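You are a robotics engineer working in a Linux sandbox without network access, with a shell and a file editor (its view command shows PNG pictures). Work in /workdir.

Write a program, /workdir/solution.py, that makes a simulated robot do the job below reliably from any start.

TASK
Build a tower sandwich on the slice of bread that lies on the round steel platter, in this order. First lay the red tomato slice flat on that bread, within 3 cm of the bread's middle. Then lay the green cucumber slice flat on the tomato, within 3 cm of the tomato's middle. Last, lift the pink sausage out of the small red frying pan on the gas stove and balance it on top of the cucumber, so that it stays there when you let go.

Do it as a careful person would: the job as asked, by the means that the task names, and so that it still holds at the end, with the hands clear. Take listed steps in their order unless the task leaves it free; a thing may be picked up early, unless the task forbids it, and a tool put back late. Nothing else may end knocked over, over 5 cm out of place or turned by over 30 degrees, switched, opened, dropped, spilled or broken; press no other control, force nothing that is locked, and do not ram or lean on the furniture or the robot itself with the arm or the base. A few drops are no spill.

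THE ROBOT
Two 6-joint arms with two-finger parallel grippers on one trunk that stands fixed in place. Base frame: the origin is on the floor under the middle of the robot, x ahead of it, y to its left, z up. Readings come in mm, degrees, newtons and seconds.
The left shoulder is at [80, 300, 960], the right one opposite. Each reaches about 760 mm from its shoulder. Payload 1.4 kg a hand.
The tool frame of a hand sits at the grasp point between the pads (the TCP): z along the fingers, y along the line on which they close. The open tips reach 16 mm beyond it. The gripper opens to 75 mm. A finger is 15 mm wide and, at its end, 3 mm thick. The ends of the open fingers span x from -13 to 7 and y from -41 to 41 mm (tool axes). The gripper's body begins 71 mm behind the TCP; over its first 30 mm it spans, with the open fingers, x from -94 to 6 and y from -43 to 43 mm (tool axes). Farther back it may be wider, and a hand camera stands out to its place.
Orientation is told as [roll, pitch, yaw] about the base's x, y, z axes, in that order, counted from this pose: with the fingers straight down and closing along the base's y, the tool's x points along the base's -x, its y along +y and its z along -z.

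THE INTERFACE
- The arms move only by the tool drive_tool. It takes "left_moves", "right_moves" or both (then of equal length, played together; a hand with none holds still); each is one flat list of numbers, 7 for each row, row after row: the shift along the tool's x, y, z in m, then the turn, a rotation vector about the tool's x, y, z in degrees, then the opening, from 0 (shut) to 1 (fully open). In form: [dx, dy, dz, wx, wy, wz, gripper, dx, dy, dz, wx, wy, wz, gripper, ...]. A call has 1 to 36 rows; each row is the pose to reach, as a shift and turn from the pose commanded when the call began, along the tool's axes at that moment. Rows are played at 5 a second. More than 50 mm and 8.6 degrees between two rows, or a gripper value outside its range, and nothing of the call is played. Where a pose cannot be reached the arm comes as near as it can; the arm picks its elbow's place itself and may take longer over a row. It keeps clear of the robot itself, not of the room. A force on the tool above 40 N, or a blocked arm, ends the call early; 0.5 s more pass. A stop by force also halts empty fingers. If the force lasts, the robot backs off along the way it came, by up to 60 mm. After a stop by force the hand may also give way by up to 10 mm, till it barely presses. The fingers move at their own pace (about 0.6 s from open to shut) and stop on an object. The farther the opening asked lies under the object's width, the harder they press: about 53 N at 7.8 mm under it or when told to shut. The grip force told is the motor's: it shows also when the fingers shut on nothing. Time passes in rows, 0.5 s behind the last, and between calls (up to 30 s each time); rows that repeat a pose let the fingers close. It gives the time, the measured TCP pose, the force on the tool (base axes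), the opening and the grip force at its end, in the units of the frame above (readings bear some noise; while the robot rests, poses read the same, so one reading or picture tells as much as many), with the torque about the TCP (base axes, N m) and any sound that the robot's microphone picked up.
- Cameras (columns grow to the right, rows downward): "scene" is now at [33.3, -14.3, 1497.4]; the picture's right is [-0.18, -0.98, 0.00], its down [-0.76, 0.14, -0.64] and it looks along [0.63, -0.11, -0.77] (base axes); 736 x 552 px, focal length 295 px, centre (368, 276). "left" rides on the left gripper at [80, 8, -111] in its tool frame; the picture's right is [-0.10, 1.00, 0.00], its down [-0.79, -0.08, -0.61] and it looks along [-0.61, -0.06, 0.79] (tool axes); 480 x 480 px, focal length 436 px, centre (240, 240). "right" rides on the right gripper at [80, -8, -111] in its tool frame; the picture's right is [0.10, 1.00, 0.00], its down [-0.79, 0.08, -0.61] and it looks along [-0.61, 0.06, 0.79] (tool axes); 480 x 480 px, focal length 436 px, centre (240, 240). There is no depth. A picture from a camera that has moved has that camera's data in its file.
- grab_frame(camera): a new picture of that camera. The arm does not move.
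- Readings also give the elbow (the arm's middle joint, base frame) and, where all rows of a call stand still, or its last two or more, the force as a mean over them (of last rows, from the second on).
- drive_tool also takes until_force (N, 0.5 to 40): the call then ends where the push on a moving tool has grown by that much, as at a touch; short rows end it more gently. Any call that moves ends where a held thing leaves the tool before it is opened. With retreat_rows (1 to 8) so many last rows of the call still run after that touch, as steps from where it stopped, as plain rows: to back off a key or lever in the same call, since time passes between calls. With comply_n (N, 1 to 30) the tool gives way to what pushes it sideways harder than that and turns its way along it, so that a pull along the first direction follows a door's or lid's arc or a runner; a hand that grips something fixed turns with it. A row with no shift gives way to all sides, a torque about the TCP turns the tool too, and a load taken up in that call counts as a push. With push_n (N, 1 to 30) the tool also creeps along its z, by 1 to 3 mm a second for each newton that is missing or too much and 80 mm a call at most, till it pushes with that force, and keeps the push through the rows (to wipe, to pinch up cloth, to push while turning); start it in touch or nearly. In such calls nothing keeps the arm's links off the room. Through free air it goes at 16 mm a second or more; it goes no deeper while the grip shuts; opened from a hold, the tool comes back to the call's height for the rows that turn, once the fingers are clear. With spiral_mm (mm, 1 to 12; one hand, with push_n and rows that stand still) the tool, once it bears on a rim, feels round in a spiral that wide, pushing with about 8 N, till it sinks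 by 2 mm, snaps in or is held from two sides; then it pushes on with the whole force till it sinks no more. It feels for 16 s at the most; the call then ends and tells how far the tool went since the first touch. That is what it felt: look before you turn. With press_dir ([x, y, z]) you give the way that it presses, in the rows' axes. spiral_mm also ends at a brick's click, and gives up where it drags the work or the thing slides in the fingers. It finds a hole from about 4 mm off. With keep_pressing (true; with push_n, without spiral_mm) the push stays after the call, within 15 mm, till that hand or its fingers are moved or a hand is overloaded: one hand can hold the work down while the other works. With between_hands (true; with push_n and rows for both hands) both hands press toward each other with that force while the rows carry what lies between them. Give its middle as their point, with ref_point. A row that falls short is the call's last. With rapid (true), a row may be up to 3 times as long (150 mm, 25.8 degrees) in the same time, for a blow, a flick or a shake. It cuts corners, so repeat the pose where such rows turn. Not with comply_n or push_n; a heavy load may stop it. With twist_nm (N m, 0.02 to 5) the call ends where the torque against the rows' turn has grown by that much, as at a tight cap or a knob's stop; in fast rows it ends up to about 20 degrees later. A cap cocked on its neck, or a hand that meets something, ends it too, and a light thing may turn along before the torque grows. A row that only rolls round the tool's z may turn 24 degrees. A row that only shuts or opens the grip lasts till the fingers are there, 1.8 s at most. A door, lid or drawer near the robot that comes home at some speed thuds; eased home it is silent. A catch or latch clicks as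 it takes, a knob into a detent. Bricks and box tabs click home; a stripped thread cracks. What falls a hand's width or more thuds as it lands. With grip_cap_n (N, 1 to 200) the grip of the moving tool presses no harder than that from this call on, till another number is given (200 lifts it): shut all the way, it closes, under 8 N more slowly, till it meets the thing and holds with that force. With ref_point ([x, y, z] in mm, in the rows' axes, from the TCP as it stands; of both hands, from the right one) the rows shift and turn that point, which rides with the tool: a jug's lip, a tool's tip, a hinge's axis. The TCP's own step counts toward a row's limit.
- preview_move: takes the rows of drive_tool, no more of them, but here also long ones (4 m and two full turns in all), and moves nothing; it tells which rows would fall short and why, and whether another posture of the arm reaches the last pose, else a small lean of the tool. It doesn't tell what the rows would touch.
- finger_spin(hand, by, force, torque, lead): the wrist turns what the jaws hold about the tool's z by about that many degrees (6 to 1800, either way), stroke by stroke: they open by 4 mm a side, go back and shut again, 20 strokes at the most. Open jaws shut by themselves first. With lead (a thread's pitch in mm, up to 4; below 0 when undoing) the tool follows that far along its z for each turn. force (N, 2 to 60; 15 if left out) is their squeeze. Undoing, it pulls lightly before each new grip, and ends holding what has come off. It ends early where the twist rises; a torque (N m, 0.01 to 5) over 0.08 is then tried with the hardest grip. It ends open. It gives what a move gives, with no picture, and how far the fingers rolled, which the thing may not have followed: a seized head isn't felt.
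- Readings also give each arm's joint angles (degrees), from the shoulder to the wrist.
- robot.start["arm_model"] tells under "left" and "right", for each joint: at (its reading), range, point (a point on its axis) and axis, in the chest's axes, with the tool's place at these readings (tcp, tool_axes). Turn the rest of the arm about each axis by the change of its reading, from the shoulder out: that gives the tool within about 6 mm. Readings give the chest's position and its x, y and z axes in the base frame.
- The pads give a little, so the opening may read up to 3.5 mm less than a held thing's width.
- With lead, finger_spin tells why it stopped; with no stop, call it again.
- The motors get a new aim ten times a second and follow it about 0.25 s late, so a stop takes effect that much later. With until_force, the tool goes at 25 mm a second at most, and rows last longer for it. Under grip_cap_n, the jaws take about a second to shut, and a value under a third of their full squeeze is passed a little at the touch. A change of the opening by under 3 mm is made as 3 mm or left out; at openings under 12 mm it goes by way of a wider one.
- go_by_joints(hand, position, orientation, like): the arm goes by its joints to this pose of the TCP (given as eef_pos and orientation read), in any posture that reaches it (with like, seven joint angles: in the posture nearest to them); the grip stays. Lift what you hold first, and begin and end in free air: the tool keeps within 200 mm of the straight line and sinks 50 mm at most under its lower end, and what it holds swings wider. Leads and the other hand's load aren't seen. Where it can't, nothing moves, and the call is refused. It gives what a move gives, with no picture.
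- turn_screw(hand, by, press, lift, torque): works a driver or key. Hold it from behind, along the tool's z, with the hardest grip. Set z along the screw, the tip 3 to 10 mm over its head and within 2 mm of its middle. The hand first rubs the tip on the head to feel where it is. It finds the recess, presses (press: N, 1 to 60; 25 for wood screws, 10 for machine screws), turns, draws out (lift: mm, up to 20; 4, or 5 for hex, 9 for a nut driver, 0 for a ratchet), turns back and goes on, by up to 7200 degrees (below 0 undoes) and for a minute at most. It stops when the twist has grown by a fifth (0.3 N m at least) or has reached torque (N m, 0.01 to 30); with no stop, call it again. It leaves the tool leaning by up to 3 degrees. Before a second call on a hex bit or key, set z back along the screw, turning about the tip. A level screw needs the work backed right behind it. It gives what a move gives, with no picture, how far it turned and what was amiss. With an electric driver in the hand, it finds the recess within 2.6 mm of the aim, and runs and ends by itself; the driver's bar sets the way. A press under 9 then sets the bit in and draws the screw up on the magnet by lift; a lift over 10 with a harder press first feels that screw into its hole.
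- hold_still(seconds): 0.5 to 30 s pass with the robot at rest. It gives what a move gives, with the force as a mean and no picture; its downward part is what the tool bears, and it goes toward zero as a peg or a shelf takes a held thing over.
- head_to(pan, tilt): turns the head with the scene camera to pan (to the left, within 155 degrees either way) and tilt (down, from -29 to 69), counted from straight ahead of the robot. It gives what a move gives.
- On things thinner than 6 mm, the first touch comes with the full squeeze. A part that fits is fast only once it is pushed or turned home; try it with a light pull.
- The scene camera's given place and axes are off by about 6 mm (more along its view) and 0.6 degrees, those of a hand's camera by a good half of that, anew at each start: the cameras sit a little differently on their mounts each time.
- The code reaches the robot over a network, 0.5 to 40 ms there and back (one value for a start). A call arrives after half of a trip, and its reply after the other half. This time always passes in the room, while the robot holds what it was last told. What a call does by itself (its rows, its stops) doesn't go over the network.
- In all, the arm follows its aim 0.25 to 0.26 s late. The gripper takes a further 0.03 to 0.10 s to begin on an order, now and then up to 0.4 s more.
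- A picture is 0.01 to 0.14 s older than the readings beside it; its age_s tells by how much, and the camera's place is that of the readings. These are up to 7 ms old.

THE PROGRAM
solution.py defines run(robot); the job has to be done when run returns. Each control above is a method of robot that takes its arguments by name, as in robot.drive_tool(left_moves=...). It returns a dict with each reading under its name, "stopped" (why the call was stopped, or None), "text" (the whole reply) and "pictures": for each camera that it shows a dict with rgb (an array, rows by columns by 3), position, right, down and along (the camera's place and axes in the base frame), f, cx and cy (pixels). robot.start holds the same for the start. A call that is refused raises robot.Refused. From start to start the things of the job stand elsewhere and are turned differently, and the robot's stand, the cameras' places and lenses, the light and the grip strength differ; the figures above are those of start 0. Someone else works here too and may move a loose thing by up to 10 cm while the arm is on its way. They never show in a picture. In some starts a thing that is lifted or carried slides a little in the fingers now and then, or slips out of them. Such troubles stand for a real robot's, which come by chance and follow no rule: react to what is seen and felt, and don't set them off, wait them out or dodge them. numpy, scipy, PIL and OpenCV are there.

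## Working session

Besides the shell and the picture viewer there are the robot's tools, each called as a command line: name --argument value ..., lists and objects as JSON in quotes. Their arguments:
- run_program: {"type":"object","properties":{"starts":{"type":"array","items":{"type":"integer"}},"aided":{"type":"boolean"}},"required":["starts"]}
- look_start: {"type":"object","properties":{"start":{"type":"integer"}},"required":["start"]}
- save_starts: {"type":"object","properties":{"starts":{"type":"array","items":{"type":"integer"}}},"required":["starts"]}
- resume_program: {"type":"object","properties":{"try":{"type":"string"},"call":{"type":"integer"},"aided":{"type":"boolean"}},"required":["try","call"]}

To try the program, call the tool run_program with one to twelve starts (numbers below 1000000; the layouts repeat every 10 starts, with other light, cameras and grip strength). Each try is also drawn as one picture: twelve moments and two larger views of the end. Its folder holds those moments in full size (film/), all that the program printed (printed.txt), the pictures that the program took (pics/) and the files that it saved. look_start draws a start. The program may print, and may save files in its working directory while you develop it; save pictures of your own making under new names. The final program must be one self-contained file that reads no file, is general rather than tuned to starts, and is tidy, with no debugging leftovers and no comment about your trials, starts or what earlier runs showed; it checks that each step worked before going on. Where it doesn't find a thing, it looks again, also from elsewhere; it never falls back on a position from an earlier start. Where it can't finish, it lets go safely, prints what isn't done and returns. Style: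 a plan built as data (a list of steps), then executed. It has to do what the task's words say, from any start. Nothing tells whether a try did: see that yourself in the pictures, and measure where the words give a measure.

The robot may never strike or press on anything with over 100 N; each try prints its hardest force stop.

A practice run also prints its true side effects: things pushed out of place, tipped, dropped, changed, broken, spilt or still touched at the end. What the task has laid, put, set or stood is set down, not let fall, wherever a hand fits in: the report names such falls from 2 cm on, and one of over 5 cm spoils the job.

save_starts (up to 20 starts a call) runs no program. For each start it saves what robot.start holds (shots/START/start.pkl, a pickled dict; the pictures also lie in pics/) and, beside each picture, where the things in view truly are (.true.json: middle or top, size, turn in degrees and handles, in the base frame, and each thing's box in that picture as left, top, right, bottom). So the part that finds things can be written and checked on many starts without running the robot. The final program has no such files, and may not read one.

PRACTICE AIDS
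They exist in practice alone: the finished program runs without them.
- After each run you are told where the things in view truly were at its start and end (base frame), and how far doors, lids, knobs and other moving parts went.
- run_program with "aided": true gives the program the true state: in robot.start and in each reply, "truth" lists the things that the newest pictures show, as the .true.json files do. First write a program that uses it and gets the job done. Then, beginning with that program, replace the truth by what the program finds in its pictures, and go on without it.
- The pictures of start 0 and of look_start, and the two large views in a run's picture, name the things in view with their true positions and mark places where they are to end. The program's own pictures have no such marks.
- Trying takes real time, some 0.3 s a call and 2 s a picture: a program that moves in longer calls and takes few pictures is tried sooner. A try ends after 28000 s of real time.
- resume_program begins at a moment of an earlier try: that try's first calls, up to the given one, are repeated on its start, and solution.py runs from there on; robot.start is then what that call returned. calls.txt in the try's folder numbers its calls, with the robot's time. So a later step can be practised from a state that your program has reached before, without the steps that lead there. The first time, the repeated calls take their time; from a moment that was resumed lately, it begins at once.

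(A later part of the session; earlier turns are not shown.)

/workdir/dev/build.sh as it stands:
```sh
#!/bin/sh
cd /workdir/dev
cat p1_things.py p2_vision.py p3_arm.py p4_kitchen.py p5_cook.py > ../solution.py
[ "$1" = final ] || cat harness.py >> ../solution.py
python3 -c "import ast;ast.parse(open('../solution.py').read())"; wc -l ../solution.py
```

```bash
cd /workdir/dev; cat p5_cook.py
```

```text
# ---------------------------------------------------------------- planning the hand's poses

def pinch_point(tilt):
    """The spot between the fingertips, in the tool frame, that belongs over a thing's middle."""
    return np.stack(np.broadcast_arrays(np.minimum(tilt / 6, 6.0), 0.0, 16.0), axis=-1)


def opening_for(kind):
    return min(kind.width + 28, FULL_OPENING)


def hovering(poses, kind):
    """Poses just clear of the thing, from which the fingers go down round it."""
    return raised(poses, 28 + kind.height, back=0.6)


def lowest_tip(poses, opening):
    """Height of the lowest corner of the fingertips."""
    tips = np.vstack([finger_corners(opening, side)[:2] for side in (-1, 1)])
    return on_hand(poses, tips)[..., 2].min(axis=-1)


def on_surface(place, height, yaw, tilt, lean, opening):
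    """Poses with the pinch point over this place and the lower fingertip at this height."""
    poses = make_poses(place, yaw, tilt, lean)
    poses = shifted(poses, -(tool_axes(poses) @ pinch_point(poses[:, 4])[..., None])[..., 0])
    return raised(poses, height - lowest_tip(poses, opening)[:, None])


def looking_at(place, yaw, tilt, lean, slant, distance):
    """Poses whose camera has this place `distance` away, `slant` degrees off the fingers' direction."""
    sight = HAND_CAMERA + distance[:, None] * heading(slant + 90)[..., [0, 2, 1]]
    poses = make_poses(place, yaw, tilt, lean)
    return shifted(poses, -(tool_axes(poses) @ sight[..., None])[..., 0])


class Planner:
    """Chooses poses and paths that the arm reaches and that keep clear of the kitchen."""

    def __init__(self, arm, kitchen):
        self.arm, self.kitchen = arm, kitchen

    def ranked(self, poses, cost, kind, opening, foot):
        """Indices of the workable poses for a thing that rests at the height `foot`, the best first."""
        kitchen, shape = self.kitchen, hand_shape(opening)
        room = np.minimum(kitchen.clearance(poses, shape, FOOD, floor=0),
                          kitchen.clearance(poses, shape[shape[:, 3] > 0], FOOD, floor=BOARD_TOP))
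        indices = np.flatnonzero(room > 4)
        beneath = [other for other, seen in kitchen.things.items() if other is kind or seen.top < foot + 5]
        cost = cost + 2 * (18 - np.minimum(room, kitchen.clearance(poses, shape, beneath, floor=0))).clip(0)
        if len(indices):
            both = np.vstack([poses[indices], hovering(poses[indices], kind)])
            easy, possible = (self.arm.linkage.reaches(both, spare).reshape(2, -1).all(axis=0) for spare in (6, 2))
            cost[indices] += 10 * ~easy
            indices = indices[possible]
        return indices[np.argsort(cost[indices])]

    def grip(self, seen, goal, shunned=(), like=None):
        """A pose for taking the thing, such that the hand can lay it at `goal` as it lay.

        It is turned other than the grips in `shunned` where it can be, and much as `like` if given.
        """
        kind, natural = seen.kind, self.arm.azimuth(seen.middle)
        yaws, tilts, leans, shorts = natural + np.arange(-90, 91, 10), np.arange(0, 46, 3), [0], [0]
        if kind.rolls:
            yaws = natural + wrap(seen.yaw - natural, 180) + np.add.outer([-180, 0, 180], [-10, -5, 0, 5, 10]).ravel()
            yaws = yaws[np.abs(yaws - natural) < 110]
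            tilts, leans, shorts = np.arange(0, 64, 3), [-16, -8, 0, 8, 16], [0, 6, 12]
        yaw, tilt, lean, short = grid(yaws, tilts, leans, shorts)
        poses = on_surface(seen.middle - short[:, None] * heading(yaw), seen.foot, yaw, tilt, lean, opening_for(kind))
        cost = (tilt + 0.05 * lean ** 2 + 0.12 * np.abs(yaw - natural) + 0.06 * short ** 2
                + 0.04 * kind.rolls * wrap(yaw - seen.yaw, 180) ** 2)
        if like is not None:
            cost += np.abs(poses[:, 3:] - like[3:]) @ [1.0, 1.5, 1.0]
        for earlier in shunned:
            cost += 30 * (np.abs(wrap(yaw - earlier[3], 180)) < 35) * (not kind.rolls)
        hopeless = set()
        for pose in poses[self.ranked(poses, cost, kind, opening_for(kind), seen.foot)]:
            if tuple(pose[4:]) not in hopeless:
                with suppress(Trouble):
                    self.lay(kind, goal + 25 * heading(self.arm.azimuth(goal)), pose)
                    return pose
                hopeless.add(tuple(pose[4:]))
        raise Trouble(f"the hand has no way to take the {kind.name} where it lies")

    def lay(self, kind, goal, grip, leeway=0):
        """A pose for setting a thing down on `goal`, tilted at most `leeway` more than its `grip`."""
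        turn, extra = grid(np.arange(-72, 73, 6), np.arange(0, leeway + 1, 3))
        poses = on_surface(goal, goal[2], self.arm.azimuth(goal) + turn, grip[4] + extra, grip[5], kind.width)
        order = self.ranked(poses, 0.4 * np.abs(turn) + 10 * extra, kind, kind.width + 20, goal[2])
        if not len(order):
            raise Trouble(f"the hand has no way to lay the {kind.name} down")
        return poses[order[0]]

    def viewpoint(self, seen, yaw, balls):
        """A pose, turned by about this yaw, from which the hand camera sees the thing well."""
        turn, tilt, slant, distance = grid([-40, -20, 0, 20, 40], np.arange(0, 46, 5), [17, 22, 27],
                                           np.arange(210, 400, 30))
        poses = looking_at(seen.middle, yaw + turn, tilt, 0.0, slant, distance)
        cameras = on_hand(poses, HAND_CAMERA[None])[:, 0]
        outline = (seen.middle - cameras)[:, None] + seen.kind.half_length * heading(np.arange(0, 360, 45))
        outline = outline @ tool_axes(poses)
        fit = ((np.degrees(np.arctan2(-outline[..., 0], outline[..., 2])).min(axis=1) > 11.5)
               & (tilt + slant < 62) & (self.kitchen.clearance(poses, balls) > 18)
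               & self.kitchen.in_sight(cameras, seen))
        if fit.any():
            fit[fit] = self.arm.linkage.reaches(poses[fit], 4)
        if not fit.any():
            raise Trouble(f"the hand camera has no view of the {seen.kind.name}")
        cost = distance + 3 * np.abs(tilt - 8) + 2 * np.abs(turn) - 2 * slant
        return poses[fit][cost[fit].argmin()]

    def side_view(self, place):
        """A pose from which the left hand's camera sees this place from low down on its left."""
        yaw, distance = grid([-65, -75, -55, -85], np.array([320, 300, 345]))
        poses = looking_at(place, yaw, 41.0, 0.0, 21.0, distance)
        fit = self.arm.linkage.reaches(poses, 3) & (self.kitchen.clearance(poses, hand_shape(FULL_OPENING)) > 20)
        if not fit.any():
            raise Trouble("the left hand has no view of the sandwich")
        return poses[fit][0]

    def path(self, goal, balls):
        """A low way round the arm's foot to this pose, rising over whatever stands between."""
        arm, start = self.arm, self.arm.pose
        count = int(max(np.linalg.norm(goal[:3] - start[:3]) / 20, np.abs(goal[3:] - start[3:]).sum() / 6)) + 3
        share = np.linspace(0, 1, count)
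        poses = np.linspace(start, goal, count)
        outward = heading(np.linspace(arm.azimuth(start), arm.azimuth(goal), count))
        radius = np.linspace(apart(start, arm.base), apart(goal, arm.base), count)
        ends = self.kitchen.clearance(np.array([start, goal]), balls) - 2
        margin = np.minimum(25, np.minimum(ends[0] + 6 * np.arange(count), ends[1] + 6 * np.arange(count)[::-1]))
        rises = np.arange(0, 220, 7.0)
        bulge = np.minimum(1, 4 * np.minimum(share, 1 - share))
        slopes = 18 * np.abs(np.subtract.outer(np.arange(count), np.arange(count)))
        options = []
        for pull in (0, 25, 50, 80, 120, 180, -40, -80):
            poses[:, :2] = (arm.base + (radius - pull * bulge)[:, None] * outward)[:, :2]
            lifted = shifted(np.repeat(poses[:, None], len(rises), axis=1), rises[:, None] * UP)
            clear = self.kitchen.clearance(lifted.reshape(-1, 6), balls).reshape(count, -1) >= margin[:, None]
            rise = (rises[clear.argmax(axis=1)] - slopes).max(axis=1)
            path = shifted(poses, rise[:, None] * UP)
            if (self.kitchen.clearance(path, balls) >= margin - 3).all() and arm.linkage.reaches(path[1:-1], 1).all():
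                toward_edge = max(0, min(start[0], goal[0]) - 25 - path[:, 0].min())
                options.append((rise.max() + 0.25 * abs(pull) + 2 * toward_edge, path))
                if rise.max() < 15:
                    break
        if not options:
            raise Trouble("the arm has no clear way to its goal")
        return [*min(options, key=lambda option: option[0])[1], goal]


# ---------------------------------------------------------------- doing the job

@dataclass
class Load:
    """What the hand holds, how it was taken, and where its middle is in the tool frame."""
    kind: Kind
    grip: np.ndarray
    middle: np.ndarray
    width: float

    def seen_at(self, pose):
        """Where the load should be when the hand has this pose."""
        return Sighting(self.kind, on_hand(pose, self.middle[None])[0], pose[3], spread=np.eye(3) * 5.0 ** 2)


class Cook:
    """The right hand does the work; the left one lends its camera for a view from the side."""
    HEAD_POSES = ((-18, 52), (-40, 60), (5, 45))
    SEARCH_AZIMUTHS = (-35, 0, 35)
    PARKED_RIGHT, PARKED_LEFT = -88, 68

    def __init__(self, robot):
        self.robot = robot
        self.arm, self.left_arm = Arm(robot, "right"), Arm(robot, "left")
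        self.kitchen = Kitchen(self.arm.base)
        self.planner, self.left_planner = Planner(self.arm, self.kitchen), Planner(self.left_arm, self.kitchen)
        self.things = self.kitchen.things
        self.load = self.watched = None
        self.done = set()
        self.failed_grips = []

    # ---- moving

    def outline(self):
        """Balls round the hand and what it holds."""
        if self.load is None:
            return hand_shape(self.arm.width)
        kind, grip = self.load.kind, self.load.grip
        surface = Rotation.from_rotvec(UP * np.radians(grip[3])).apply(kind.surface()[::5])
        held = self.load.middle + surface @ tool_axes(grip)
        return np.vstack([hand_shape(self.arm.width), np.c_[held, np.zeros(len(held))]])

    def travel(self, goal):
        offset = self.arm.aim - self.arm.pose
        path = self.planner.path(goal, self.outline())
        shares = np.linspace(1, 0, len(path))
        self.arm.drive(*[pose + share * offset for pose, share in zip(path, shares)][1:], rest=1)
        self.check_load()

    def park(self):
        """Takes the working hand up and out of the head camera's view."""
        arm = self.arm
        if arm.pose[2] < 990 or apart(arm.pose, arm.base) > 300:
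            self.travel(arm.drawn_in(np.clip(arm.azimuth(arm.pose), -40, 30)))
        arm.swing(self.PARKED_RIGHT)

    def move_left_hand(self, goal):
        self.kitchen.lookout = self.watched = None
        self.left_arm.drive(*self.left_planner.path(goal, hand_shape(FULL_OPENING))[1:], rest=1)

    def watch(self, place):
        """Has the left hand's camera on this place."""
        if self.watched is None or apart(self.watched, place) > 45:
            self.kitchen.lookout = None
            self.move_left_hand(self.left_planner.side_view(place))
            self.kitchen.lookout, self.watched = self.left_arm.pose, place

    def check_load(self):
        if self.load and not self.arm.holds(self.load.kind):
            raise Trouble(f"the {self.load.kind.name} slipped out of the hand")

    # ---- looking

    def picture(self, camera):
        return View(self.robot.grab_frame(camera=camera)["pictures"][camera])

    def view_from(self, arm):
        view = self.picture(arm.side)
        for side in (-1, 1):
            view.hidden |= view.shadow_of(on_hand(arm.pose, finger_corners(arm.width, side)))
        return view

    def survey(self, step):
        """Finds what the step needs: with the head first, then with the hand from several sides."""
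        wanted = [kind for kind in (*FOOD, JUG) if not (self.is_stacked(kind) and kind in self.things)]
        needed = {BREAD, step.thing, step.base}

        def note(view, height_slack):
            for kind in list(wanted):
                seen = self.kitchen.recognise(view, kind, height_slack)
                if seen:
                    self.things[kind] = seen
                    wanted.remove(kind)
            return needed.issubset(self.things)

        self.park()
        for pan, tilt in self.HEAD_POSES:
            self.robot.head_to(pan=pan, tilt=tilt)
            if note(self.picture("scene"), 3):
                return
        self.move_left_hand(self.left_arm.drawn_in(self.PARKED_LEFT))
        for azimuth in self.SEARCH_AZIMUTHS:
            self.arm.swing(azimuth, tilt=8.0)
            if note(self.view_from(self.arm), 15):
                return self.park()
        raise Trouble("not found: " + ", ".join(kind.name for kind in needed.difference(self.things)))

    def is_stacked(self, kind):
        return kind is BREAD or any(step.thing is kind for step in self.done)

    def look_for(self, view, kind, slack, within):
        """The best sighting of a thing near where it was last seen, if there is one."""
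        guess = self.things[kind].middle.copy()
        if self.is_stacked(kind):
            guess[2] = stack_height(kind) - kind.height / 2
        return next(iter(view.find(kind, guess, slack, within, lying_on(kind))), None)

    def sight(self, view, kind, slack, within):
        """Looks for a thing with the working hand's camera, and notes where it is now."""
        seen = self.look_for(view, kind, slack, within)
        if seen:
            self.kitchen.note(view, seen)
        return seen

    def approach(self, target, yaw, needed):
        """Brings the hand camera near `target`, from one side or another, till it sees the needed kinds."""
        for turn in (0, 25):
            self.travel(self.planner.viewpoint(self.things[target], yaw + turn, self.outline()))
            view = self.view_from(self.arm)
            missing = [kind for kind in needed if not self.sight(view, kind, (60, 15), 130)]
            if not missing:
                return view
        self.lose(missing)

    def lose(self, kinds):
        self.kitchen.misses += [self.things.pop(kind) for kind in kinds]
        self.done -= {step for step in PLAN if step.thing in kinds}
        raise Trouble(f"the {kinds[0].name} is not where it was seen")

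    # ---- taking and laying

    def pick_up(self, kind, goal):
        arm = self.arm
        arm.set_opening(opening_for(kind), rest=0)
        self.approach(kind, arm.azimuth(self.things[kind].middle), [kind])
        grip = self.planner.grip(self.things[kind], goal, self.failed_grips)
        self.failed_grips.append(grip)
        if grip[4] > STEEPEST_HOVER_VIEW:
            self.approach(kind, grip[3], [kind])
        else:
            self.travel(hovering(grip, kind))
            if not self.sight(self.view_from(arm), kind, (15, 10), 30):
                raise Trouble(f"the {kind.name} is no longer under the hand")
        seen = self.things[kind]
        grip = self.planner.grip(seen, goal, like=grip)
        if np.abs(hovering(grip, kind) - arm.pose).max() > 12:
            self.travel(hovering(grip, kind))
        if self.kitchen.on_platter(grip):
            arm.ease_down(raised(grip, 2))
        else:
            arm.touch_down(grip)
            arm.drive(raised(arm.aim, (kind.pinched - arm.width) / 2 * abs(np.sin(np.radians(grip[5])))))
        if not arm.pinch(kind):
            raise Trouble(f"the fingers did not close on the {kind.name}")
        middle = np.append(seen.middle[:2], lowest_tip(arm.pose, arm.width) + kind.height / 2)
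        self.load = Load(kind, arm.pose, (middle - arm.pose[:3]) @ tool_axes(arm.pose) * [1, 0, 1], arm.width)
        del self.things[kind]
        self.failed_grips.clear()
        self.lift(kind)
        self.check_load()

    def lift(self, kind):
        """Rises from a surface to where the hand may travel."""
        low = self.arm.aim
        self.arm.drive(raised(low, 22), raised(hovering(low, kind), 6), stride=10, rest=1)

    def hover_over(self, base):
        """Brings the load over `base`; returns the hand's turn, a gauge, and the base as seen from the side."""
        arm, load = self.arm, self.load
        for _ in range(3):
            pose = self.planner.lay(load.kind, self.top_of(base), load.grip, leeway=6)
            pose[:2] += (self.things[base].middle - load.seen_at(pose).middle)[:2]
            self.travel(raised(pose, HOVER_GAP, back=0.3))
            gauge, side_view = Gauge(pose[:3]), self.view_from(self.left_arm)
            from_side = self.look_for(side_view, base, (60, 30), 130)
            self.gauge_from_side(gauge, side_view, from_side)
            self.gauge_from_above(gauge, base)
            shift = (gauge.position() - pose[:3]) * [1, 1, 0]
            self.things[base].middle = self.things[base].middle + shift
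            if len(gauge.readings) == 3 and np.linalg.norm(shift) < 25:
                break
        if len(gauge.readings) == 1:
            self.lose([base])
        return pose[3:], gauge, from_side

    def gauge_from_side(self, gauge, view, base):
        expected = self.load.seen_at(self.arm.pose).middle
        held = view.find(self.load.kind, expected, (60, 40), 70)
        if held and base:
            gauge.note("side", self.arm.pose, view.as_far_as(held[0], expected), base)

    def gauge_from_above(self, gauge, base):
        view, expected = self.view_from(self.arm), self.load.seen_at(self.arm.pose)
        held = view.find(self.load.kind, expected.middle, (20, 20), 35)
        seen = self.look_for(view, base, (40, 20), 60)
        if seen:
            gauge.note("above", self.arm.pose, view.as_far_as(held[0], expected.middle) if held else expected, seen)

    def lay_on(self, base):
        """Lines the load up just over the middle of `base`, and lets it go without pressing on anything."""
        turn, gauge, from_side = self.hover_over(base)
        for _ in range(3):
            before = gauge.position()
            self.arm.ease_down(np.append(before + UP * LOOKING_GAP, turn))
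            self.gauge_from_side(gauge, self.view_from(self.left_arm), from_side)
            self.gauge_from_above(gauge, base)
            if np.linalg.norm(gauge.position() - before) < 5:
                break
        self.set_down(np.append(gauge.position() + UP * RELEASE_GAP, turn))

    def set_down(self, pose):
        """Lowers the load to this pose, lets go and rises."""
        arm, load = self.arm, self.load
        arm.ease_down(pose)
        self.check_load()
        self.things[load.kind], self.load = load.seen_at(arm.pose), None
        arm.set_opening(load.kind.width + 6, rest=4)
        arm.set_opening(load.kind.width + 18)
        self.lift(load.kind)

    def inspect(self, step, yaw):
        """Whether the step's thing is seen to lie on its base; earlier steps are checked again."""
        self.arm.set_opening(FULL_OPENING, rest=0)
        view = self.approach(BREAD, yaw, [step.thing, step.base])
        upper, lower = self.things[step.thing], self.things[step.base]
        for earlier in PLAN[PLAN.index(step)::-1]:
            if earlier is not step:
                upper, lower = lower, self.sight(view, earlier.base, (30, 15), 70)
            if upper and lower:
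                upper = view.at_height(upper, lower.top + upper.kind.height / 2)
                lies_right = apart(upper.middle, lower.middle) <= earlier.tolerance
                (self.done.add if lies_right else self.done.discard)(earlier)
        return step in self.done

    def top_of(self, kind):
        return np.append(self.things[kind].middle[:2], stack_height(kind))

    def carry_out(self, step):
        self.survey(step)
        goal = self.top_of(step.base)
        self.watch(goal)
        if apart(self.things[step.thing].middle, goal) < 45 and self.inspect(step, self.arm.azimuth(goal)):
            return
        self.pick_up(step.thing, goal)
        self.lay_on(step.base)
        if not self.inspect(step, self.arm.pose[3]):
            raise Trouble(f"the {step.thing.name} is not in its place on the {step.base.name}")

    def let_go(self):
        """Puts back what the hand still holds, and lifts the open hand off whatever it touches."""
        arm, load = self.arm, self.load
        with suppress(Trouble, self.robot.Refused):
            arm.drive(arm.aim, rest=2)
            self.check_load()
            if load:
                self.travel(hovering(load.grip, load.kind))
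                self.set_down(raised(load.grip, RELEASE_GAP))
                return
        self.load = None
        with suppress(Trouble, self.robot.Refused):
            arm.set_opening(max(arm.opening, arm.width + 18))
            room = self.kitchen.clearance(arm.pose[None], self.outline(), floor=BOARD_TOP)[0]
            if room < 15 or self.kitchen.in_pan(arm.pose):
                arm.drive(raised(arm.aim, 30, back=0.45), stride=10)


def run(robot):
    cook = Cook(robot)
    cook.left_arm.swing(cook.PARKED_LEFT)
    for _ in range(MOST_TRIES):
        step = next((step for step in PLAN if step not in cook.done), None)
        if step is None:
            break
        try:
            cook.carry_out(step)
            print(f"The {step.thing.name} lies on the {step.base.name}.")
        except (Trouble, robot.Refused) as trouble:
            print(f"Trouble with the {step.thing.name}: {trouble}.")
            cook.let_go()
    with suppress(Trouble, robot.Refused):
        cook.park()
    for step in PLAN:
        if step not in cook.done:
            print(f"Not done: the {step.thing.name} does not lie on the {step.base.name}.")
```

```bash
cd /workdir/dev; ./build.sh; cat res.py; cat tr.py; ls /workdir | head -50; ls /workdir/tries 2>/dev/null | tail -20
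```

```text
1172 ../solution.py
# compact results of a run number, from the logs
import sys,glob,pickle,re,numpy as np
def show(d,verbose):
    L=pickle.load(open(d+'/log.pkl','rb')); T={}
    for r in L:
        for t in r.get('truth') or []:
            if 'bread' in t['name'] and (t['centre'][2]>900 or t['centre'][1]>200): continue
            T[t['name'].split()[-1]]=np.array(t['centre'])
    P=[l.strip() for l in open(d+'/printed.txt') if not l.startswith('The ')]
    try: e=' '.join(f"{a[:3]}{(T[a]-T[b]).astype(int).tolist()}" for a,b in(('tomato','bread'),('cucumber','tomato'),('sausage','cucumber')))
    except KeyError: e='?'
    print(d.split('/')[-1],f"t{max(r.get('t',0) for r in L):.0f}",e,*[p[:110] for p in P],sep=' | ')
    if verbose:
        for l in open(d+'/debug.txt'):
            if re.match(verbose,l): print('   ',re.sub(r'\s+',' ',l.strip()).replace('.0,',',').replace('.0]',']')[:190])
for d in sorted(glob.glob(f'/workdir/runs/{sys.argv[1]}*'),key=lambda d:int(d.split('start')[-1])): show(d,sys.argv[2] if len(sys.argv)>2 else None)
# trace truth around a call range: tr.py run a b
import sys,pickle,numpy as np
from scipy.spatial.transform import Rotation as R
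L=pickle.load(open(f'/workdir/runs/{sys.argv[1]}/log.pkl','rb'))[1:]
a,b=int(sys.argv[2]),int(sys.argv[3])
for r in L:
    if a<=r['n']<=b and r['call']!='grab_frame':
        T={t['name'].split()[-1][:3]:t for t in r.get('truth') or [] if not('bread' in t['name'] and (t['centre'][2]>900 or t['centre'][1]>200))}
        s=' '.join(f"{k}{[int(x) for x in T[k]['centre']]}".replace(' ','') for k in('bre','tom','cuc','sau') if k in T)
        if 'sau' in T and 'corners' in T['sau']:
            c=np.array(T['sau']['corners']); e=sorted([c[1]-c[0],c[2]-c[1]],key=lambda v:-np.linalg.norm(v)); l=e[0]*np.sign(e[0][0]); s+=f" yaw{np.degrees(np.arctan2(l[1],l[0])):.0f} pit{np.degrees(np.arcsin(l[2]/np.linalg.norm(l))):.0f} roll{np.degrees(np.arcsin(e[1][2]/np.linalg.norm(e[1]))):.0f}"
        print(r['n'],f"t{r['t']:.1f}",[round(x) for x in r['right_eef_pos']],'w',r['right_width'],'g',r['right_gripper_force'],s)
dev
pics
runs
shots
solution.py
start0
view
```

```bash
cd /workdir/dev; python3 res.py 020 'GAUGE sau|INSPECT sau' | cut -c1-220
```

```text
020_start0 | t228 | tom[4, 3, 10] cuc[0, 0, 7] sau[6, 1, 13]
    GAUGE sau side gap28 m0.8/0.9 this [7.4 3.9 0.1] all [-1.2 0.9 -5.6]
    GAUGE sau side gap23 m0.8/0.6 this [6.5 2.5 2.4] all [-0.9 -3.1 -3.4]
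    GAUGE sau above gap23 m0.6/0.8 this [ 40.4 7.5 -19. ] all [ 2. 0.4 -3.8]
    GAUGE sau side gap13 m0.6/0.6 this [ 3.2 3.7 -0.6] all [ 1.8 1.9 -4.8]
    INSPECT sausage True {'tom': [471, -22, 834], 'bre': [467, -25, 824], 'cuc': [471, -22, 841], 'sau': [477, -21, 854]}
020_start1 | t197 | tom[0, 1, 10] cuc[0, 1, 7] sau[0, 1, 14]
    GAUGE sau side gap35 m1.0/0.9 this [ 2.8 -7.2 -2.1] all [ 4.3 -0.3 1.4]
    GAUGE sau above gap35 m0.8/0.9 this [ 7. 1.4 -4.3] all [ 3.6 -0.1 -0.6]
    GAUGE sau side gap14 m1.0/0.9 this [ 1.5 -5.2 -1.4] all [2.5 0.5 0.2]
    GAUGE sau above gap14 m0.8/0.9 this [ 3.4 1.4 -5. ] all [ 2. -0.2 -1.4]
    INSPECT sausage True {'tom': [468, -26, 834], 'bre': [468, -27, 824], 'cuc': [468, -25, 841], 'sau': [468, -24, 855]}
020_start3 | t192 | tom[7, 4, 10] cuc[-6, -5, 7] sau[10, -1, 13]
    GAUGE sau side gap28 m1.0/1.0 this [ -2. -18.2 -7. ] all [ -0.9 -14.3 -5.3]
    GAUGE sau above gap28 m0.5/1.0 this [10.9 -0.3 1.8] all [ 4.1 -0.2 1.7]
    GAUGE sau side gap16 m1.0/1.0 this [ -2.5 -16.6 -6.5] all [3.5 1.5 1.9]
    GAUGE sau above gap16 m0.9/1.0 this [10.8 -1.6 -1.7] all [ 3.3 -1.6 1.4]
    INSPECT sausage True {'tom': [375, -23, 834], 'bre': [368, -27, 824], 'cuc': [369, -28, 841], 'sau': [379, -29, 854]}
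020_start4 | t490 | tom[-1, 1, 11] cuc[-3, -1, 7] sau[270, -323, 61] | Trouble with the tomato slice: stopped in row 7 (right hand): the held thing left the tool. | Trouble with the tomato slice: stopped in row 6 (right 
020_start5 | t361 | tom[3, 1, 11] cuc[1, 0, 7] sau[266, -323, 61] | Trouble with the sausage: the hand has no way to take the sausage where it lies. | Trouble with the sausage: the hand has no way to take the sausage whe
020_start6 | t236 | tom[0, 2, 10] cuc[-3, 1, 7] sau[1, 1, 14] | Trouble with the tomato slice: stopped in row 7 (right hand): the held thing left the tool.
    GAUGE sau side gap27 m1.0/0.7 this [ -4.5 -15.4 -6.9] all [ -3.1 -11.8 -5.2]
    GAUGE sau above gap27 m1.0/1.0 this [12.7 3.4 -1.5] all [2.1 1.3 0.9]
    GAUGE sau side gap16 m1.0/0.7 this [ -4.4 -16.3 -6.8] all [2.2 0.2 1.3]
    GAUGE sau above gap16 m0.6/1.0 this [11.2 2. -4. ] all [ 1.6 -0.1 0.2]
    INSPECT sausage True {'tom': [418, 25, 834], 'bre': [418, 23, 824], 'cuc': [415, 26, 841], 'sau': [416, 27, 855]}
020_start8 | t201 | tom[-1, 2, 10] cuc[3, 5, 7] sau[6, -2, 13]
    GAUGE sau side gap22 m1.0/0.7 this [-15.4 -22.8 -9.9] all [-16.7 -25. -11.5]
    GAUGE sau above gap22 m0.8/0.9 this [10.3 -0.7 4.3] all [4.3 0.4 5.4]
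    GAUGE sau side gap20 m1.0/0.7 this [-15.6 -23.4 -9.8] all [ 4.3 -0.3 5.3]
    GAUGE sau above gap20 m0.8/0.9 this [11.9 -2.1 -0.5] all [ 2.9 -1.4 4. ]
    INSPECT sausage True {'tom': [317, 25, 834], 'bre': [318, 23, 824], 'cuc': [320, 30, 841], 'sau': [326, 28, 854]}
020_start9 | t546 | tom[-4, 1, 11] cuc[-10, -7, 7] sau[47, -58, -11] | Trouble with the sausage: the sausage is not in its place on the cucumber slice. | Trouble with the sausage: the fingers did not close on the sausage
    GAUGE sau side gap28 m0.9/0.9 this [ -2.4 -10. -3.5] all [ -3.1 -11.7 -4.5]
    GAUGE sau above gap28 m0.7/0.9 this [10.8 -4.1 -5.3] all [ 1.2 -4.4 -0.6]
    GAUGE sau side gap14 m0.9/0.9 this [-1.2 -8.4 -2.9] all [ 1.9 -3.1 -0.1]
    GAUGE sau above gap14 m0.9/1.0 this [14.2 -2.6 -4.3] all [ 2.8 -3.1 0.8]
    INSPECT sausage False {'tom': [364, -25, 835], 'bre': [368, -27, 824], 'cuc': [354, -32, 842], 'sau': [402, -90, 832]}
```

```bash
cd /workdir/dev; for s in 9 3 0 8 1 6; do echo == $s; n=$(grep -n "INSPECT sausage" ../runs/020_start$s/debug.txt | head -1 | cut -d: -f1); k=$(head -$n ../runs/020_start$s/debug.txt | grep -o '#[0-9]*' | tail -1 | tr -d '#'); python3 tr.py 020_start$s $((k-9)) $k; head -$n ../runs/020_start$s/debug.txt | grep GRIP | tail -1; done
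```

```text
== 9
142 t180.1 [349, -36, 880] w 9.0 g 5.4 bre[368,-27,824] tom[364,-25,835] cuc[361,-26,842] sau[365,-27,867] yaw42 pit-6 roll-14
143 t180.8 [349, -35, 877] w 9.0 g 5.9 bre[368,-27,824] tom[364,-25,835] cuc[361,-26,842] sau[365,-26,864] yaw41 pit-5 roll-13
144 t181.6 [348, -35, 876] w 9.0 g 5.0 bre[368,-27,824] tom[364,-25,835] cuc[361,-26,842] sau[365,-27,862] yaw42 pit-5 roll-18
145 t182.3 [348, -36, 874] w 9.0 g 5.5 bre[368,-27,824] tom[364,-25,835] cuc[361,-26,842] sau[365,-27,860] yaw41 pit-5 roll-18
146 t184.0 [348, -36, 874] w 25.0 g 0.0 bre[368,-27,824] tom[364,-26,834] cuc[354,-32,841] sau[365,-31,854] yaw41 pit-6 roll7
147 t185.4 [349, -35, 874] w 37.0 g 0.0 bre[368,-27,824] tom[364,-26,834] cuc[354,-32,841] sau[367,-34,854] yaw41 pit-6 roll10
148 t187.5 [341, -51, 916] w 37.0 g 0.0 bre[368,-27,824] tom[364,-25,834] cuc[354,-32,841] sau[378,-48,847] yaw36 pit5 roll4
149 t188.4 [341, -51, 919] w 75.0 g 0.0 bre[368,-27,824] tom[364,-25,835] cuc[354,-32,842] sau[402,-90,832] yaw15 pit8 roll-7
150 t190.4 [326, -48, 889] w 75.0 g 0.0 bre[368,-27,824] tom[364,-25,835] cuc[354,-32,842] sau[402,-90,832] yaw15 pit8 roll-7
GRIP [ 626.  -336.9  915.8  -40.6   30.     8. ]
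== 3
138 t173.1 [360, -34, 882] w 11.3 g 3.9 bre[368,-27,824] tom[375,-23,835] cuc[372,-24,842] sau[376,-23,868] yaw41 pit-7 roll-4
139 t173.8 [360, -34, 879] w 11.3 g 3.5 bre[368,-27,824] tom[375,-23,835] cuc[372,-24,842] sau[376,-23,866] yaw41 pit-6 roll-3
140 t174.5 [360, -33, 877] w 11.3 g 3.7 bre[368,-27,824] tom[375,-23,835] cuc[372,-24,842] sau[377,-23,863] yaw40 pit-7 roll-3
141 t175.2 [360, -34, 875] w 11.3 g 3.2 bre[368,-27,824] tom[375,-23,835] cuc[372,-24,842] sau[376,-23,862] yaw41 pit-6 roll-4
142 t177.0 [360, -33, 875] w 25.2 g 0.1 bre[368,-27,824] tom[375,-23,834] cuc[369,-28,841] sau[376,-25,855] yaw40 pit-4 roll7
143 t178.3 [359, -34, 874] w 37.1 g 0.0 bre[368,-27,824] tom[375,-23,834] cuc[369,-28,841] sau[377,-27,854] yaw40 pit-3 roll3
144 t180.4 [352, -51, 917] w 37.1 g 0.0 bre[368,-27,824] tom[375,-23,834] cuc[369,-28,841] sau[379,-29,854] yaw41 pit-3 roll7
145 t181.5 [352, -50, 918] w 75.1 g 0.1 bre[368,-27,824] tom[375,-23,834] cuc[369,-28,841] sau[379,-29,854] yaw41 pit-3 roll7
146 t183.9 [343, -48, 904] w 75.1 g 0.1 bre[368,-27,824] tom[375,-23,834] cuc[369,-28,841] sau[379,-29,854] yaw41 pit-3 roll7
GRIP [ 626.9 -339.4  918.6  -38.8   30.     8. ]
== 0
168 t208.0 [468, -44, 868] w 11.3 g 3.0 bre[467,-25,824] tom[471,-22,835] cuc[472,-20,841] sau[472,-17,860] yaw79 pit-8 roll7
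169 t208.7 [470, -43, 868] w 11.3 g 3.5 bre[467,-25,824] tom[471,-22,835] cuc[472,-20,842] sau[474,-17,860] yaw79 pit-9 roll7
170 t209.4 [469, -44, 865] w 11.3 g 3.7 bre[467,-25,824] tom[471,-22,834] cuc[472,-20,841] sau[473,-17,858] yaw78 pit-6 roll3
171 t210.2 [467, -45, 863] w 11.3 g 3.6 bre[467,-25,824] tom[471,-22,834] cuc[472,-20,841] sau[471,-17,856] yaw74 pit-4 roll0
172 t211.9 [467, -44, 863] w 25.3 g 0.1 bre[467,-25,824] tom[471,-22,834] cuc[471,-22,841] sau[474,-20,855] yaw74 pit-5 roll3
173 t213.2 [466, -45, 861] w 37.2 g 0.0 bre[467,-25,824] tom[471,-22,834] cuc[471,-22,841] sau[475,-20,854] yaw74 pit-4 roll7
174 t215.3 [468, -67, 901] w 37.2 g 0.2 bre[467,-25,824] tom[471,-22,834] cuc[471,-22,841] sau[476,-20,854] yaw75 pit-5 roll16
175 t216.2 [468, -67, 902] w 75.0 g 0.0 bre[467,-25,824] tom[471,-22,834] cuc[471,-22,841] sau[477,-21,854] yaw78 pit-1 roll-7
176 t219.4 [460, -60, 897] w 75.0 g 0.0 bre[467,-25,824] tom[471,-22,834] cuc[471,-22,841] sau[477,-21,854] yaw78 pit-1 roll-7
GRIP [ 722.3 -336.6  906.2  -35.8   54.     8. ]
== 8
149 t183.2 [313, 39, 893] w 9.2 g 4.4 bre[318,23,824] tom[317,25,835] cuc[318,27,842] sau[319,29,871] yaw51 pit0 roll-7
150 t183.9 [313, 40, 892] w 9.2 g 4.4 bre[318,23,824] tom[317,25,835] cuc[318,27,842] sau[319,29,869] yaw51 pit1 roll-7
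151 t184.7 [313, 41, 890] w 9.2 g 4.2 bre[318,23,824] tom[317,25,835] cuc[318,27,842] sau[320,30,868] yaw51 pit0 roll-7
152 t185.4 [313, 40, 887] w 9.2 g 4.2 bre[318,23,824] tom[317,25,835] cuc[318,27,842] sau[319,30,865] yaw52 pit1 roll-7
153 t187.1 [313, 40, 885] w 25.2 g 0.0 bre[318,23,824] tom[317,25,834] cuc[320,30,841] sau[322,30,855] yaw52 pit-1 roll-3
154 t188.2 [312, 40, 885] w 37.4 g 0.1 bre[318,23,824] tom[317,25,834] cuc[320,30,841] sau[323,30,854] yaw52 pit-1 roll3
155 t190.3 [311, 26, 926] w 37.4 g 0.0 bre[318,23,824] tom[317,25,834] cuc[320,30,841] sau[325,28,854] yaw52 pit2 roll3
156 t191.2 [311, 25, 926] w 75.1 g 0.0 bre[318,23,824] tom[317,25,834] cuc[320,30,841] sau[326,28,854] yaw52 pit-1 roll7
157 t193.4 [273, -17, 922] w 75.1 g 0.1 bre[318,23,824] tom[317,25,834] cuc[320,30,841] sau[326,28,854] yaw52 pit-2 roll10
GRIP [ 589.2 -297.7  921.6  -36.9   21.     8. ]
== 1
136 t177.3 [464, -32, 869] w 11.5 g 3.2 bre[468,-27,824] tom[468,-25,835] cuc[468,-25,842] sau[469,-23,867] yaw39 pit0 roll-7
137 t178.1 [464, -32, 867] w 11.5 g 3.1 bre[468,-27,824] tom[468,-25,835] cuc[468,-25,842] sau[469,-23,864] yaw39 pit1 roll-7
138 t178.8 [464, -32, 863] w 11.5 g 3.5 bre[468,-27,824] tom[468,-25,835] cuc[468,-25,842] sau[469,-23,861] yaw39 pit0 roll-3
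139 t179.6 [464, -31, 862] w 11.5 g 3.4 bre[468,-27,824] tom[468,-25,835] cuc[468,-25,842] sau[469,-23,859] yaw39 pit1 roll-7
140 t181.3 [464, -32, 861] w 24.7 g 0.0 bre[468,-27,824] tom[468,-25,834] cuc[468,-25,841] sau[468,-24,855] yaw38 pit3 roll-7
141 t182.6 [464, -32, 862] w 36.5 g 0.1 bre[468,-27,824] tom[468,-26,834] cuc[468,-25,841] sau[468,-24,855] yaw38 pit3 roll-7
142 t184.8 [452, -48, 909] w 36.5 g 0.0 bre[468,-27,824] tom[468,-26,834] cuc[468,-25,841] sau[468,-24,855] yaw38 pit3 roll-7
143 t185.7 [451, -49, 909] w 74.5 g 0.1 bre[468,-27,824] tom[468,-26,834] cuc[468,-25,841] sau[468,-24,855] yaw38 pit3 roll-7
144 t189.1 [446, -50, 900] w 74.5 g 0.1 bre[468,-27,824] tom[468,-26,834] cuc[468,-25,841] sau[468,-24,855] yaw38 pit3 roll-7
GRIP [ 724.3 -347.7  903.7  -37.8   54.     8. ]
== 6
173 t217.0 [405, 22, 881] w 11.5 g 3.6 bre[418,23,824] tom[418,25,835] cuc[416,27,842] sau[417,28,870] yaw45 pit1 roll-10
174 t217.7 [406, 22, 878] w 11.5 g 4.3 bre[418,23,824] tom[418,25,835] cuc[416,27,842] sau[417,29,867] yaw45 pit0 roll-7
175 t218.4 [405, 23, 875] w 11.5 g 3.5 bre[418,23,824] tom[418,25,835] cuc[416,27,842] sau[417,29,864] yaw44 pit0 roll-7
176 t219.2 [404, 22, 872] w 11.5 g 3.7 bre[418,23,824] tom[418,25,835] cuc[416,27,842] sau[416,28,860] yaw44 pit0 roll-10
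177 t220.9 [405, 22, 872] w 25.5 g 0.1 bre[418,23,824] tom[418,25,834] cuc[415,26,841] sau[416,27,855] yaw44 pit3 roll-7
178 t222.2 [405, 22, 872] w 37.5 g 0.0 bre[418,23,824] tom[418,25,834] cuc[415,26,841] sau[416,27,855] yaw44 pit3 roll-7
179 t224.3 [396, 4, 920] w 37.5 g 0.0 bre[418,23,824] tom[418,25,834] cuc[415,26,841] sau[416,27,855] yaw44 pit3 roll-7
180 t225.2 [396, 4, 919] w 75.0 g 0.1 bre[418,23,824] tom[418,25,834] cuc[415,26,841] sau[416,27,855] yaw44 pit3 roll-7
181 t227.7 [378, -8, 889] w 75.0 g 0.1 bre[418,23,824] tom[418,25,834] cuc[415,26,841] sau[416,27,855] yaw44 pit3 roll-7
GRIP [ 683.9 -291.7  917.3  -42.1   48.     8. ]
```

```bash
cd /workdir/dev; for s in 9 3 0 8 1 6; do echo == $s; n=$(grep -n "PINCH sau True" ../runs/020_start$s/debug.txt | head -1 | cut -d: -f1); k=$(head -$n ../runs/020_start$s/debug.txt | grep -o '#[0-9]*' | tail -1 | tr -d '#'); python3 tr.py 020_start$s $((k-3)) $((k+8)) | sed 's/bre.*sau/sau/'; done; python3 - <<'E'
import pickle
L=pickle.load(open('/workdir/runs/020_start9/log.pkl','rb'))
for t in L[0]['truth']:
    if 'sausage' in t['name']: print(t)
E
```

```text
== 9
124 t157.9 [627, -336, 912] w 46.8 g 0.0 sau[638,-348,903] yaw-42 pit1 roll-14
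125 t160.0 [628, -337, 911] w 25.0 g 0.3 sau[640,-346,903] yaw-44 pit-0 roll10
126 t161.8 [628, -337, 911] w 13.2 g 3.1 sau[641,-346,904] yaw-44 pit-1 roll3
127 t162.9 [628, -337, 911] w 13.0 g 3.0 sau[641,-346,904] yaw-45 pit-1 roll3
128 t165.0 [612, -332, 945] w 9.2 g 6.0 sau[624,-342,934] yaw-45 pit-8 roll-18
129 t172.9 [344, -36, 897] w 9.0 g 5.8 sau[361,-28,883] yaw41 pit-6 roll-14
132 t174.0 [348, -34, 897] w 9.0 g 5.9 sau[364,-24,883] yaw41 pit-5 roll-17
133 t174.7 [350, -36, 897] w 9.0 g 6.1 sau[366,-26,883] yaw42 pit-5 roll-18
134 t175.4 [350, -35, 895] w 9.0 g 5.1 sau[367,-25,882] yaw42 pit-6 roll-14
135 t176.2 [349, -37, 891] w 9.0 g 5.9 sau[365,-27,878] yaw42 pit-5 roll-18
== 3
121 t152.1 [627, -340, 914] w 47.8 g 1.0 sau[638,-348,903] yaw-42 pit1 roll-14
122 t154.2 [627, -338, 914] w 26.7 g 0.0 sau[638,-348,903] yaw-42 pit1 roll-14
123 t156.1 [628, -338, 915] w 11.3 g 4.6 sau[638,-349,904] yaw-42 pit2 roll-3
124 t157.3 [628, -338, 915] w 11.3 g 3.9 sau[638,-349,904] yaw-41 pit2 roll-3
125 t159.4 [612, -336, 949] w 11.3 g 3.7 sau[621,-347,935] yaw-42 pit-4 roll0
126 t166.8 [360, -44, 896] w 11.3 g 3.2 sau[378,-35,883] yaw39 pit-7 roll0
129 t167.8 [358, -29, 897] w 11.3 g 3.3 sau[375,-19,884] yaw41 pit-6 roll-3
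130 t168.5 [359, -29, 897] w 11.3 g 3.5 sau[376,-19,884] yaw41 pit-6 roll-4
131 t169.2 [359, -29, 894] w 11.3 g 3.1 sau[376,-19,881] yaw41 pit-6 roll0
132 t170.0 [358, -31, 891] w 11.3 g 3.0 sau[374,-20,877] yaw41 pit-6 roll-4
== 0
144 t180.8 [722, -338, 907] w 48.0 g 0.1 sau[738,-348,903] yaw-42 pit1 roll-14
145 t183.0 [720, -338, 905] w 26.9 g 0.0 sau[737,-349,903] yaw-41 pit-0 roll-14
146 t185.6 [720, -338, 905] w 11.6 g 4.3 sau[737,-351,904] yaw-36 pit2 roll-3
147 t186.7 [720, -338, 905] w 11.5 g 4.5 sau[737,-351,904] yaw-36 pit2 roll-3
148 t188.8 [693, -331, 942] w 11.3 g 3.5 sau[710,-347,934] yaw-37 pit-6 roll7
149 t196.5 [484, -46, 897] w 11.3 g 4.0 sau[480,-19,884] yaw-82 pit10 roll-5
152 t198.8 [472, -55, 888] w 11.3 g 3.4 sau[474,-26,878] yaw77 pit-11 roll7
155 t199.8 [473, -51, 888] w 11.3 g 3.1 sau[477,-24,878] yaw77 pit-10 roll7
== 8
133 t163.8 [590, -297, 923] w 25.9 g 0.0 sau[588,-298,903] yaw-42 pit1 roll-14
134 t165.5 [590, -297, 925] w 12.2 g 3.4 sau[589,-298,904] yaw-40 pit-0 roll-7
135 t166.8 [591, -297, 924] w 9.6 g 6.0 sau[589,-298,904] yaw-41 pit-1 roll-7
136 t167.9 [591, -297, 924] w 9.2 g 5.0 sau[589,-298,904] yaw-41 pit-1 roll-7
137 t170.0 [577, -297, 976] w 9.2 g 4.9 sau[574,-298,954] yaw-41 pit1 roll-7
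138 t177.7 [316, 33, 899] w 9.2 g 4.5 sau[324,22,877] yaw50 pit1 roll-7
141 t178.7 [314, 40, 902] w 9.2 g 4.7 sau[321,29,879] yaw51 pit1 roll-7
142 t179.4 [313, 41, 899] w 9.2 g 4.7 sau[321,29,877] yaw51 pit1 roll-7
143 t180.2 [312, 42, 900] w 9.2 g 4.5 sau[320,30,877] yaw51 pit1 roll-7
144 t180.9 [313, 43, 899] w 9.2 g 4.5 sau[321,31,877] yaw51 pit1 roll-7
== 1
117 t154.6 [727, -350, 908] w 47.7 g 0.1 sau[738,-348,903] yaw-42 pit1 roll-14
118 t156.6 [724, -350, 906] w 27.0 g 0.1 sau[732,-355,903] yaw-31 pit-0 roll13
119 t159.0 [724, -349, 906] w 11.9 g 4.9 sau[731,-357,904] yaw-33 pit-0 roll13
120 t160.2 [724, -349, 906] w 11.7 g 4.4 sau[731,-357,904] yaw-33 pit-0 roll14
121 t162.3 [700, -341, 943] w 11.5 g 3.2 sau[707,-351,938] yaw-33 pit-5 roll-7
122 t169.1 [460, -47, 893] w 11.5 g 3.2 sau[466,-41,891] yaw38 pit0 roll-7
125 t170.3 [463, -32, 886] w 11.5 g 3.2 sau[468,-26,884] yaw39 pit0 roll-7
126 t171.0 [465, -31, 884] w 11.5 g 3.3 sau[470,-24,882] yaw39 pit0 roll-7
127 t171.8 [466, -30, 883] w 11.5 g 3.5 sau[472,-23,880] yaw40 pit0 roll-7
128 t172.5 [467, -29, 880] w 11.5 g 3.0 sau[473,-22,877] yaw40 pit0 roll-7
== 6
156 t197.7 [685, -294, 911] w 25.3 g 0.0 sau[688,-298,903] yaw-41 pit-3 roll-16
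157 t199.4 [683, -293, 911] w 14.7 g 2.9 sau[687,-297,904] yaw-42 pit-0 roll10
158 t200.5 [683, -293, 911] w 11.7 g 4.8 sau[687,-297,904] yaw-43 pit-1 roll10
159 t201.6 [683, -293, 911] w 11.5 g 5.1 sau[688,-297,904] yaw-42 pit-1 roll10
160 t203.8 [661, -283, 948] w 11.5 g 3.4 sau[665,-290,939] yaw-42 pit-4 roll-10
161 t210.6 [414, 20, 895] w 11.5 g 3.4 sau[425,26,883] yaw44 pit0 roll-10
164 t211.5 [409, 25, 895] w 11.5 g 3.8 sau[421,30,882] yaw45 pit0 roll-10
165 t212.3 [406, 22, 890] w 11.5 g 3.3 sau[418,28,877] yaw44 pit-1 roll-7
166 t213.0 [405, 24, 890] w 11.5 g 3.5 sau[418,29,878] yaw45 pit0 roll-10
167 t213.7 [406, 24, 889] w 11.5 g 3.4 sau[418,30,878] yaw44 pit0 roll-7
{'name': 'sausage', 'centre': [638.0, -348.0, 903.0], 'corners': [[658.0, -378.0, 906.0], [668.0, -365.0, 902.0], [618.0, -320.0, 901.0], [606.0, -332.0, 906.0]], 'top_z': 914.0}
```

```bash
cd /workdir/dev; cat side.py; cat pics.py; ls ../runs/020_start3/pics | tail -30
```

```text
# crops of left pictures with masks: side.py RUN n...
import sys,pickle
from PIL import Image,ImageDraw
exec(''.join(open(f).read() for f in ('p1_things.py','p2_vision.py','p3_arm.py')))
tiles=[]
for arg in sys.argv[1:]:
    run,ns=arg.split(':'); L=pickle.load(open(f'/workdir/runs/{run}/log.pkl','rb'))[1:]
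    P=[r for r in L if r['call']=='grab_frame' and 'left' in r['pictures']]
    for n in ns.split(','):
        r=P[int(n)]; p=r['pictures']['left']; v=View(p); sc=436/320
        m=v.coloured(TOMATO,sc); ys,xs=np.nonzero(m[:240,100:380]); cx,cy=int(np.median(xs))+100,int(np.median(ys))+15
        a=p['rgb'].copy(); b=a.copy()
        for k,c in((TOMATO,(255,0,255)),(CUCUMBER,(0,255,0)),(SAUSAGE,(0,0,255))): b[v.coloured(k,sc)>0]=c
        crop=lambda x:np.array(Image.fromarray(x).crop((cx-75,cy-50,cx+75,cy+70)).resize((300,240),Image.BICUBIC))
        t=Image.fromarray(np.vstack([crop(a),crop(b)])); ImageDraw.Draw(t).text((2,2),f"{run} #{r['n']}",fill=(255,255,0)); tiles.append(np.array(t))
while len(tiles)%5: tiles.append(tiles[0]*0)
Image.fromarray(np.vstack([np.hstack(tiles[i:i+5]) for i in range(0,len(tiles),5)])).save('/workdir/view/a.png')
# usage: pics.py run_dir out cols size n1 n2 ...   (call numbers as in debug.txt; a-b = range)
import sys,pickle,numpy as np
from PIL import Image,ImageDraw
def get(run,sel):
    L=pickle.load(open(f'/workdir/runs/{run}/log.pkl','rb'))[1:]; out=[]
    for r in L:
        if r['call']=='grab_frame' and any(a<=r['n']<=b for a,b in sel):
            for c,p in r['pictures'].items(): out.append((f"{run[-9:]} #{r['n']}",p['rgb']))
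    return out
def sheet(items,cols,size,out='/workdir/view/a.png'):
    S=Image.new('RGB',(size*cols,size*((len(items)+cols-1)//cols)))
    for k,(t,a) in enumerate(items):
        im=Image.fromarray(a); im=im.resize((size,size*im.height//im.width)); ImageDraw.Draw(im).text((3,3),t,fill=(255,255,0)); S.paste(im,(k%cols*size,k//cols*size))
    S.save(out)
if __name__=='__main__':
    sel=[(int(x.split('-')[0]),int(x.split('-')[-1])) for x in sys.argv[4:]]
    sheet(get(sys.argv[1],sel),int(sys.argv[2]),int(sys.argv[3]))
069_right.json
069_right.png
071_right.json
071_right.png
093_left.json
093_left.png
094_right.json
094_right.png
104_left.json
104_left.png
105_right.json
105_right.png
117_right.json
117_right.png
122_scene.json
122_scene.png
126_right.json
126_right.png
128_right.json
128_right.png
150_left.json
150_left.png
151_right.json
151_right.png
158_left.json
158_left.png
159_right.json
159_right.png
171_right.json
171_right.png
```

```bash
cd /workdir/dev; python3 - <<'E'
from PIL import Image
d='/workdir/runs/020_start3/pics/'
a=Image.open(d+'128_right.png').crop((120,150,400,430)).resize((560,560),Image.BICUBIC)
b=Image.open(d+'158_left.png').crop((150,50,330,230)).resize((560,560),Image.BICUBIC)
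c=Image.open(d+'171_right.png').crop((110,200,390,480)).resize((560,560),Image.BICUBIC)
S=Image.new('RGB',(1680,560)); [S.paste(x,(560*i,0)) for i,x in enumerate((a,b,c))]; S.save('/workdir/view/a.png')
E
```

```text
(no output)
```

View /workdir/view/a.png

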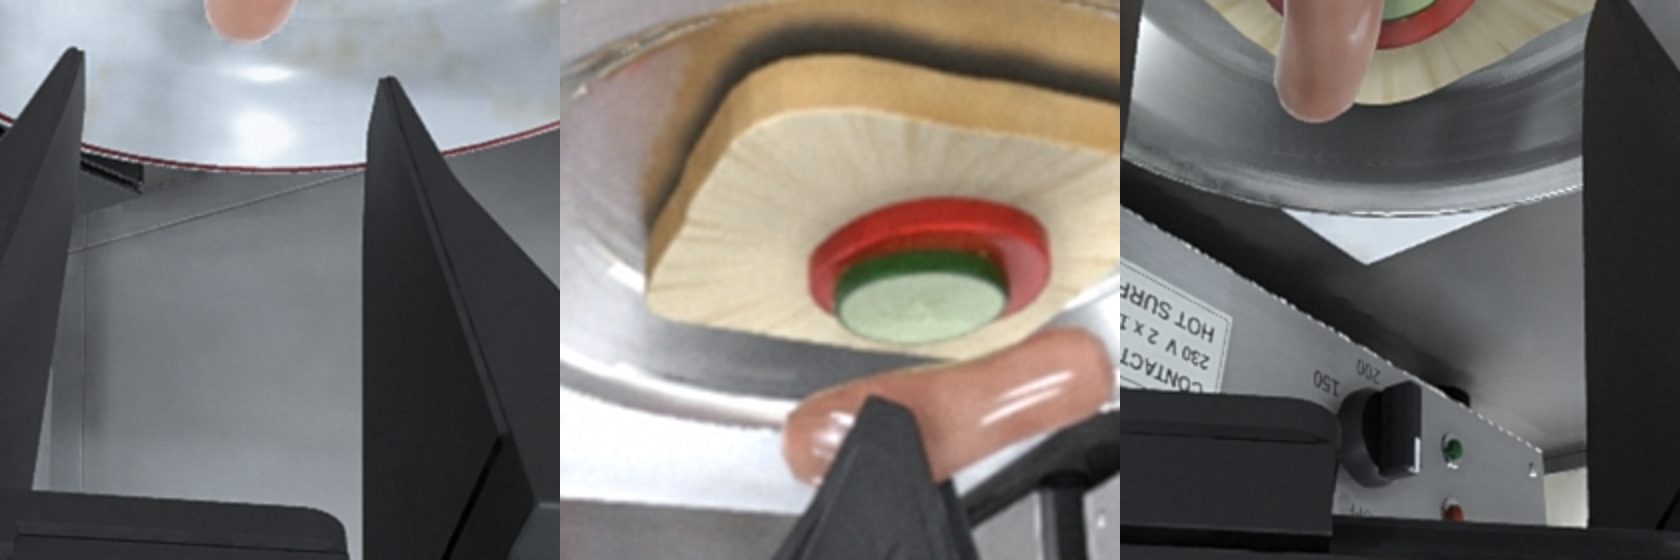

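```bash
cd /workdir/dev; python3 - <<'E'
from PIL import Image
import numpy as np
d='/workdir/runs/020_start3/pics/'
ims=[Image.open(d+'128_right.png').crop((120,0,360,240)),Image.open(d+'126_right.png').crop((140,20,340,220)),Image.open(d+'171_right.png').crop((90,60,330,300))]
d='/workdir/runs/020_start1/pics/'
import glob
f=sorted(glob.glob(d+'*_right.png'))[-1]; ims.append(Image.open(f).crop((90,60,330,300)))
f=sorted(glob.glob(d+'*_left.png'))[-1]; ims.append(Image.open(f).crop((150,50,330,230)))
d='/workdir/runs/020_start8/pics/'
f=sorted(glob.glob(d+'*_left.png'))[-1]; ims.append(Image.open(f).crop((150,50,330,230)))
S=Image.new('RGB',(1440,960)); [S.paste(x.resize((480,480),Image.BICUBIC),(480*(i%3),480*(i//3))) for i,x in enumerate(ims)]; S.save('/workdir/view/a.png')
E
```

```text
(no output)
```

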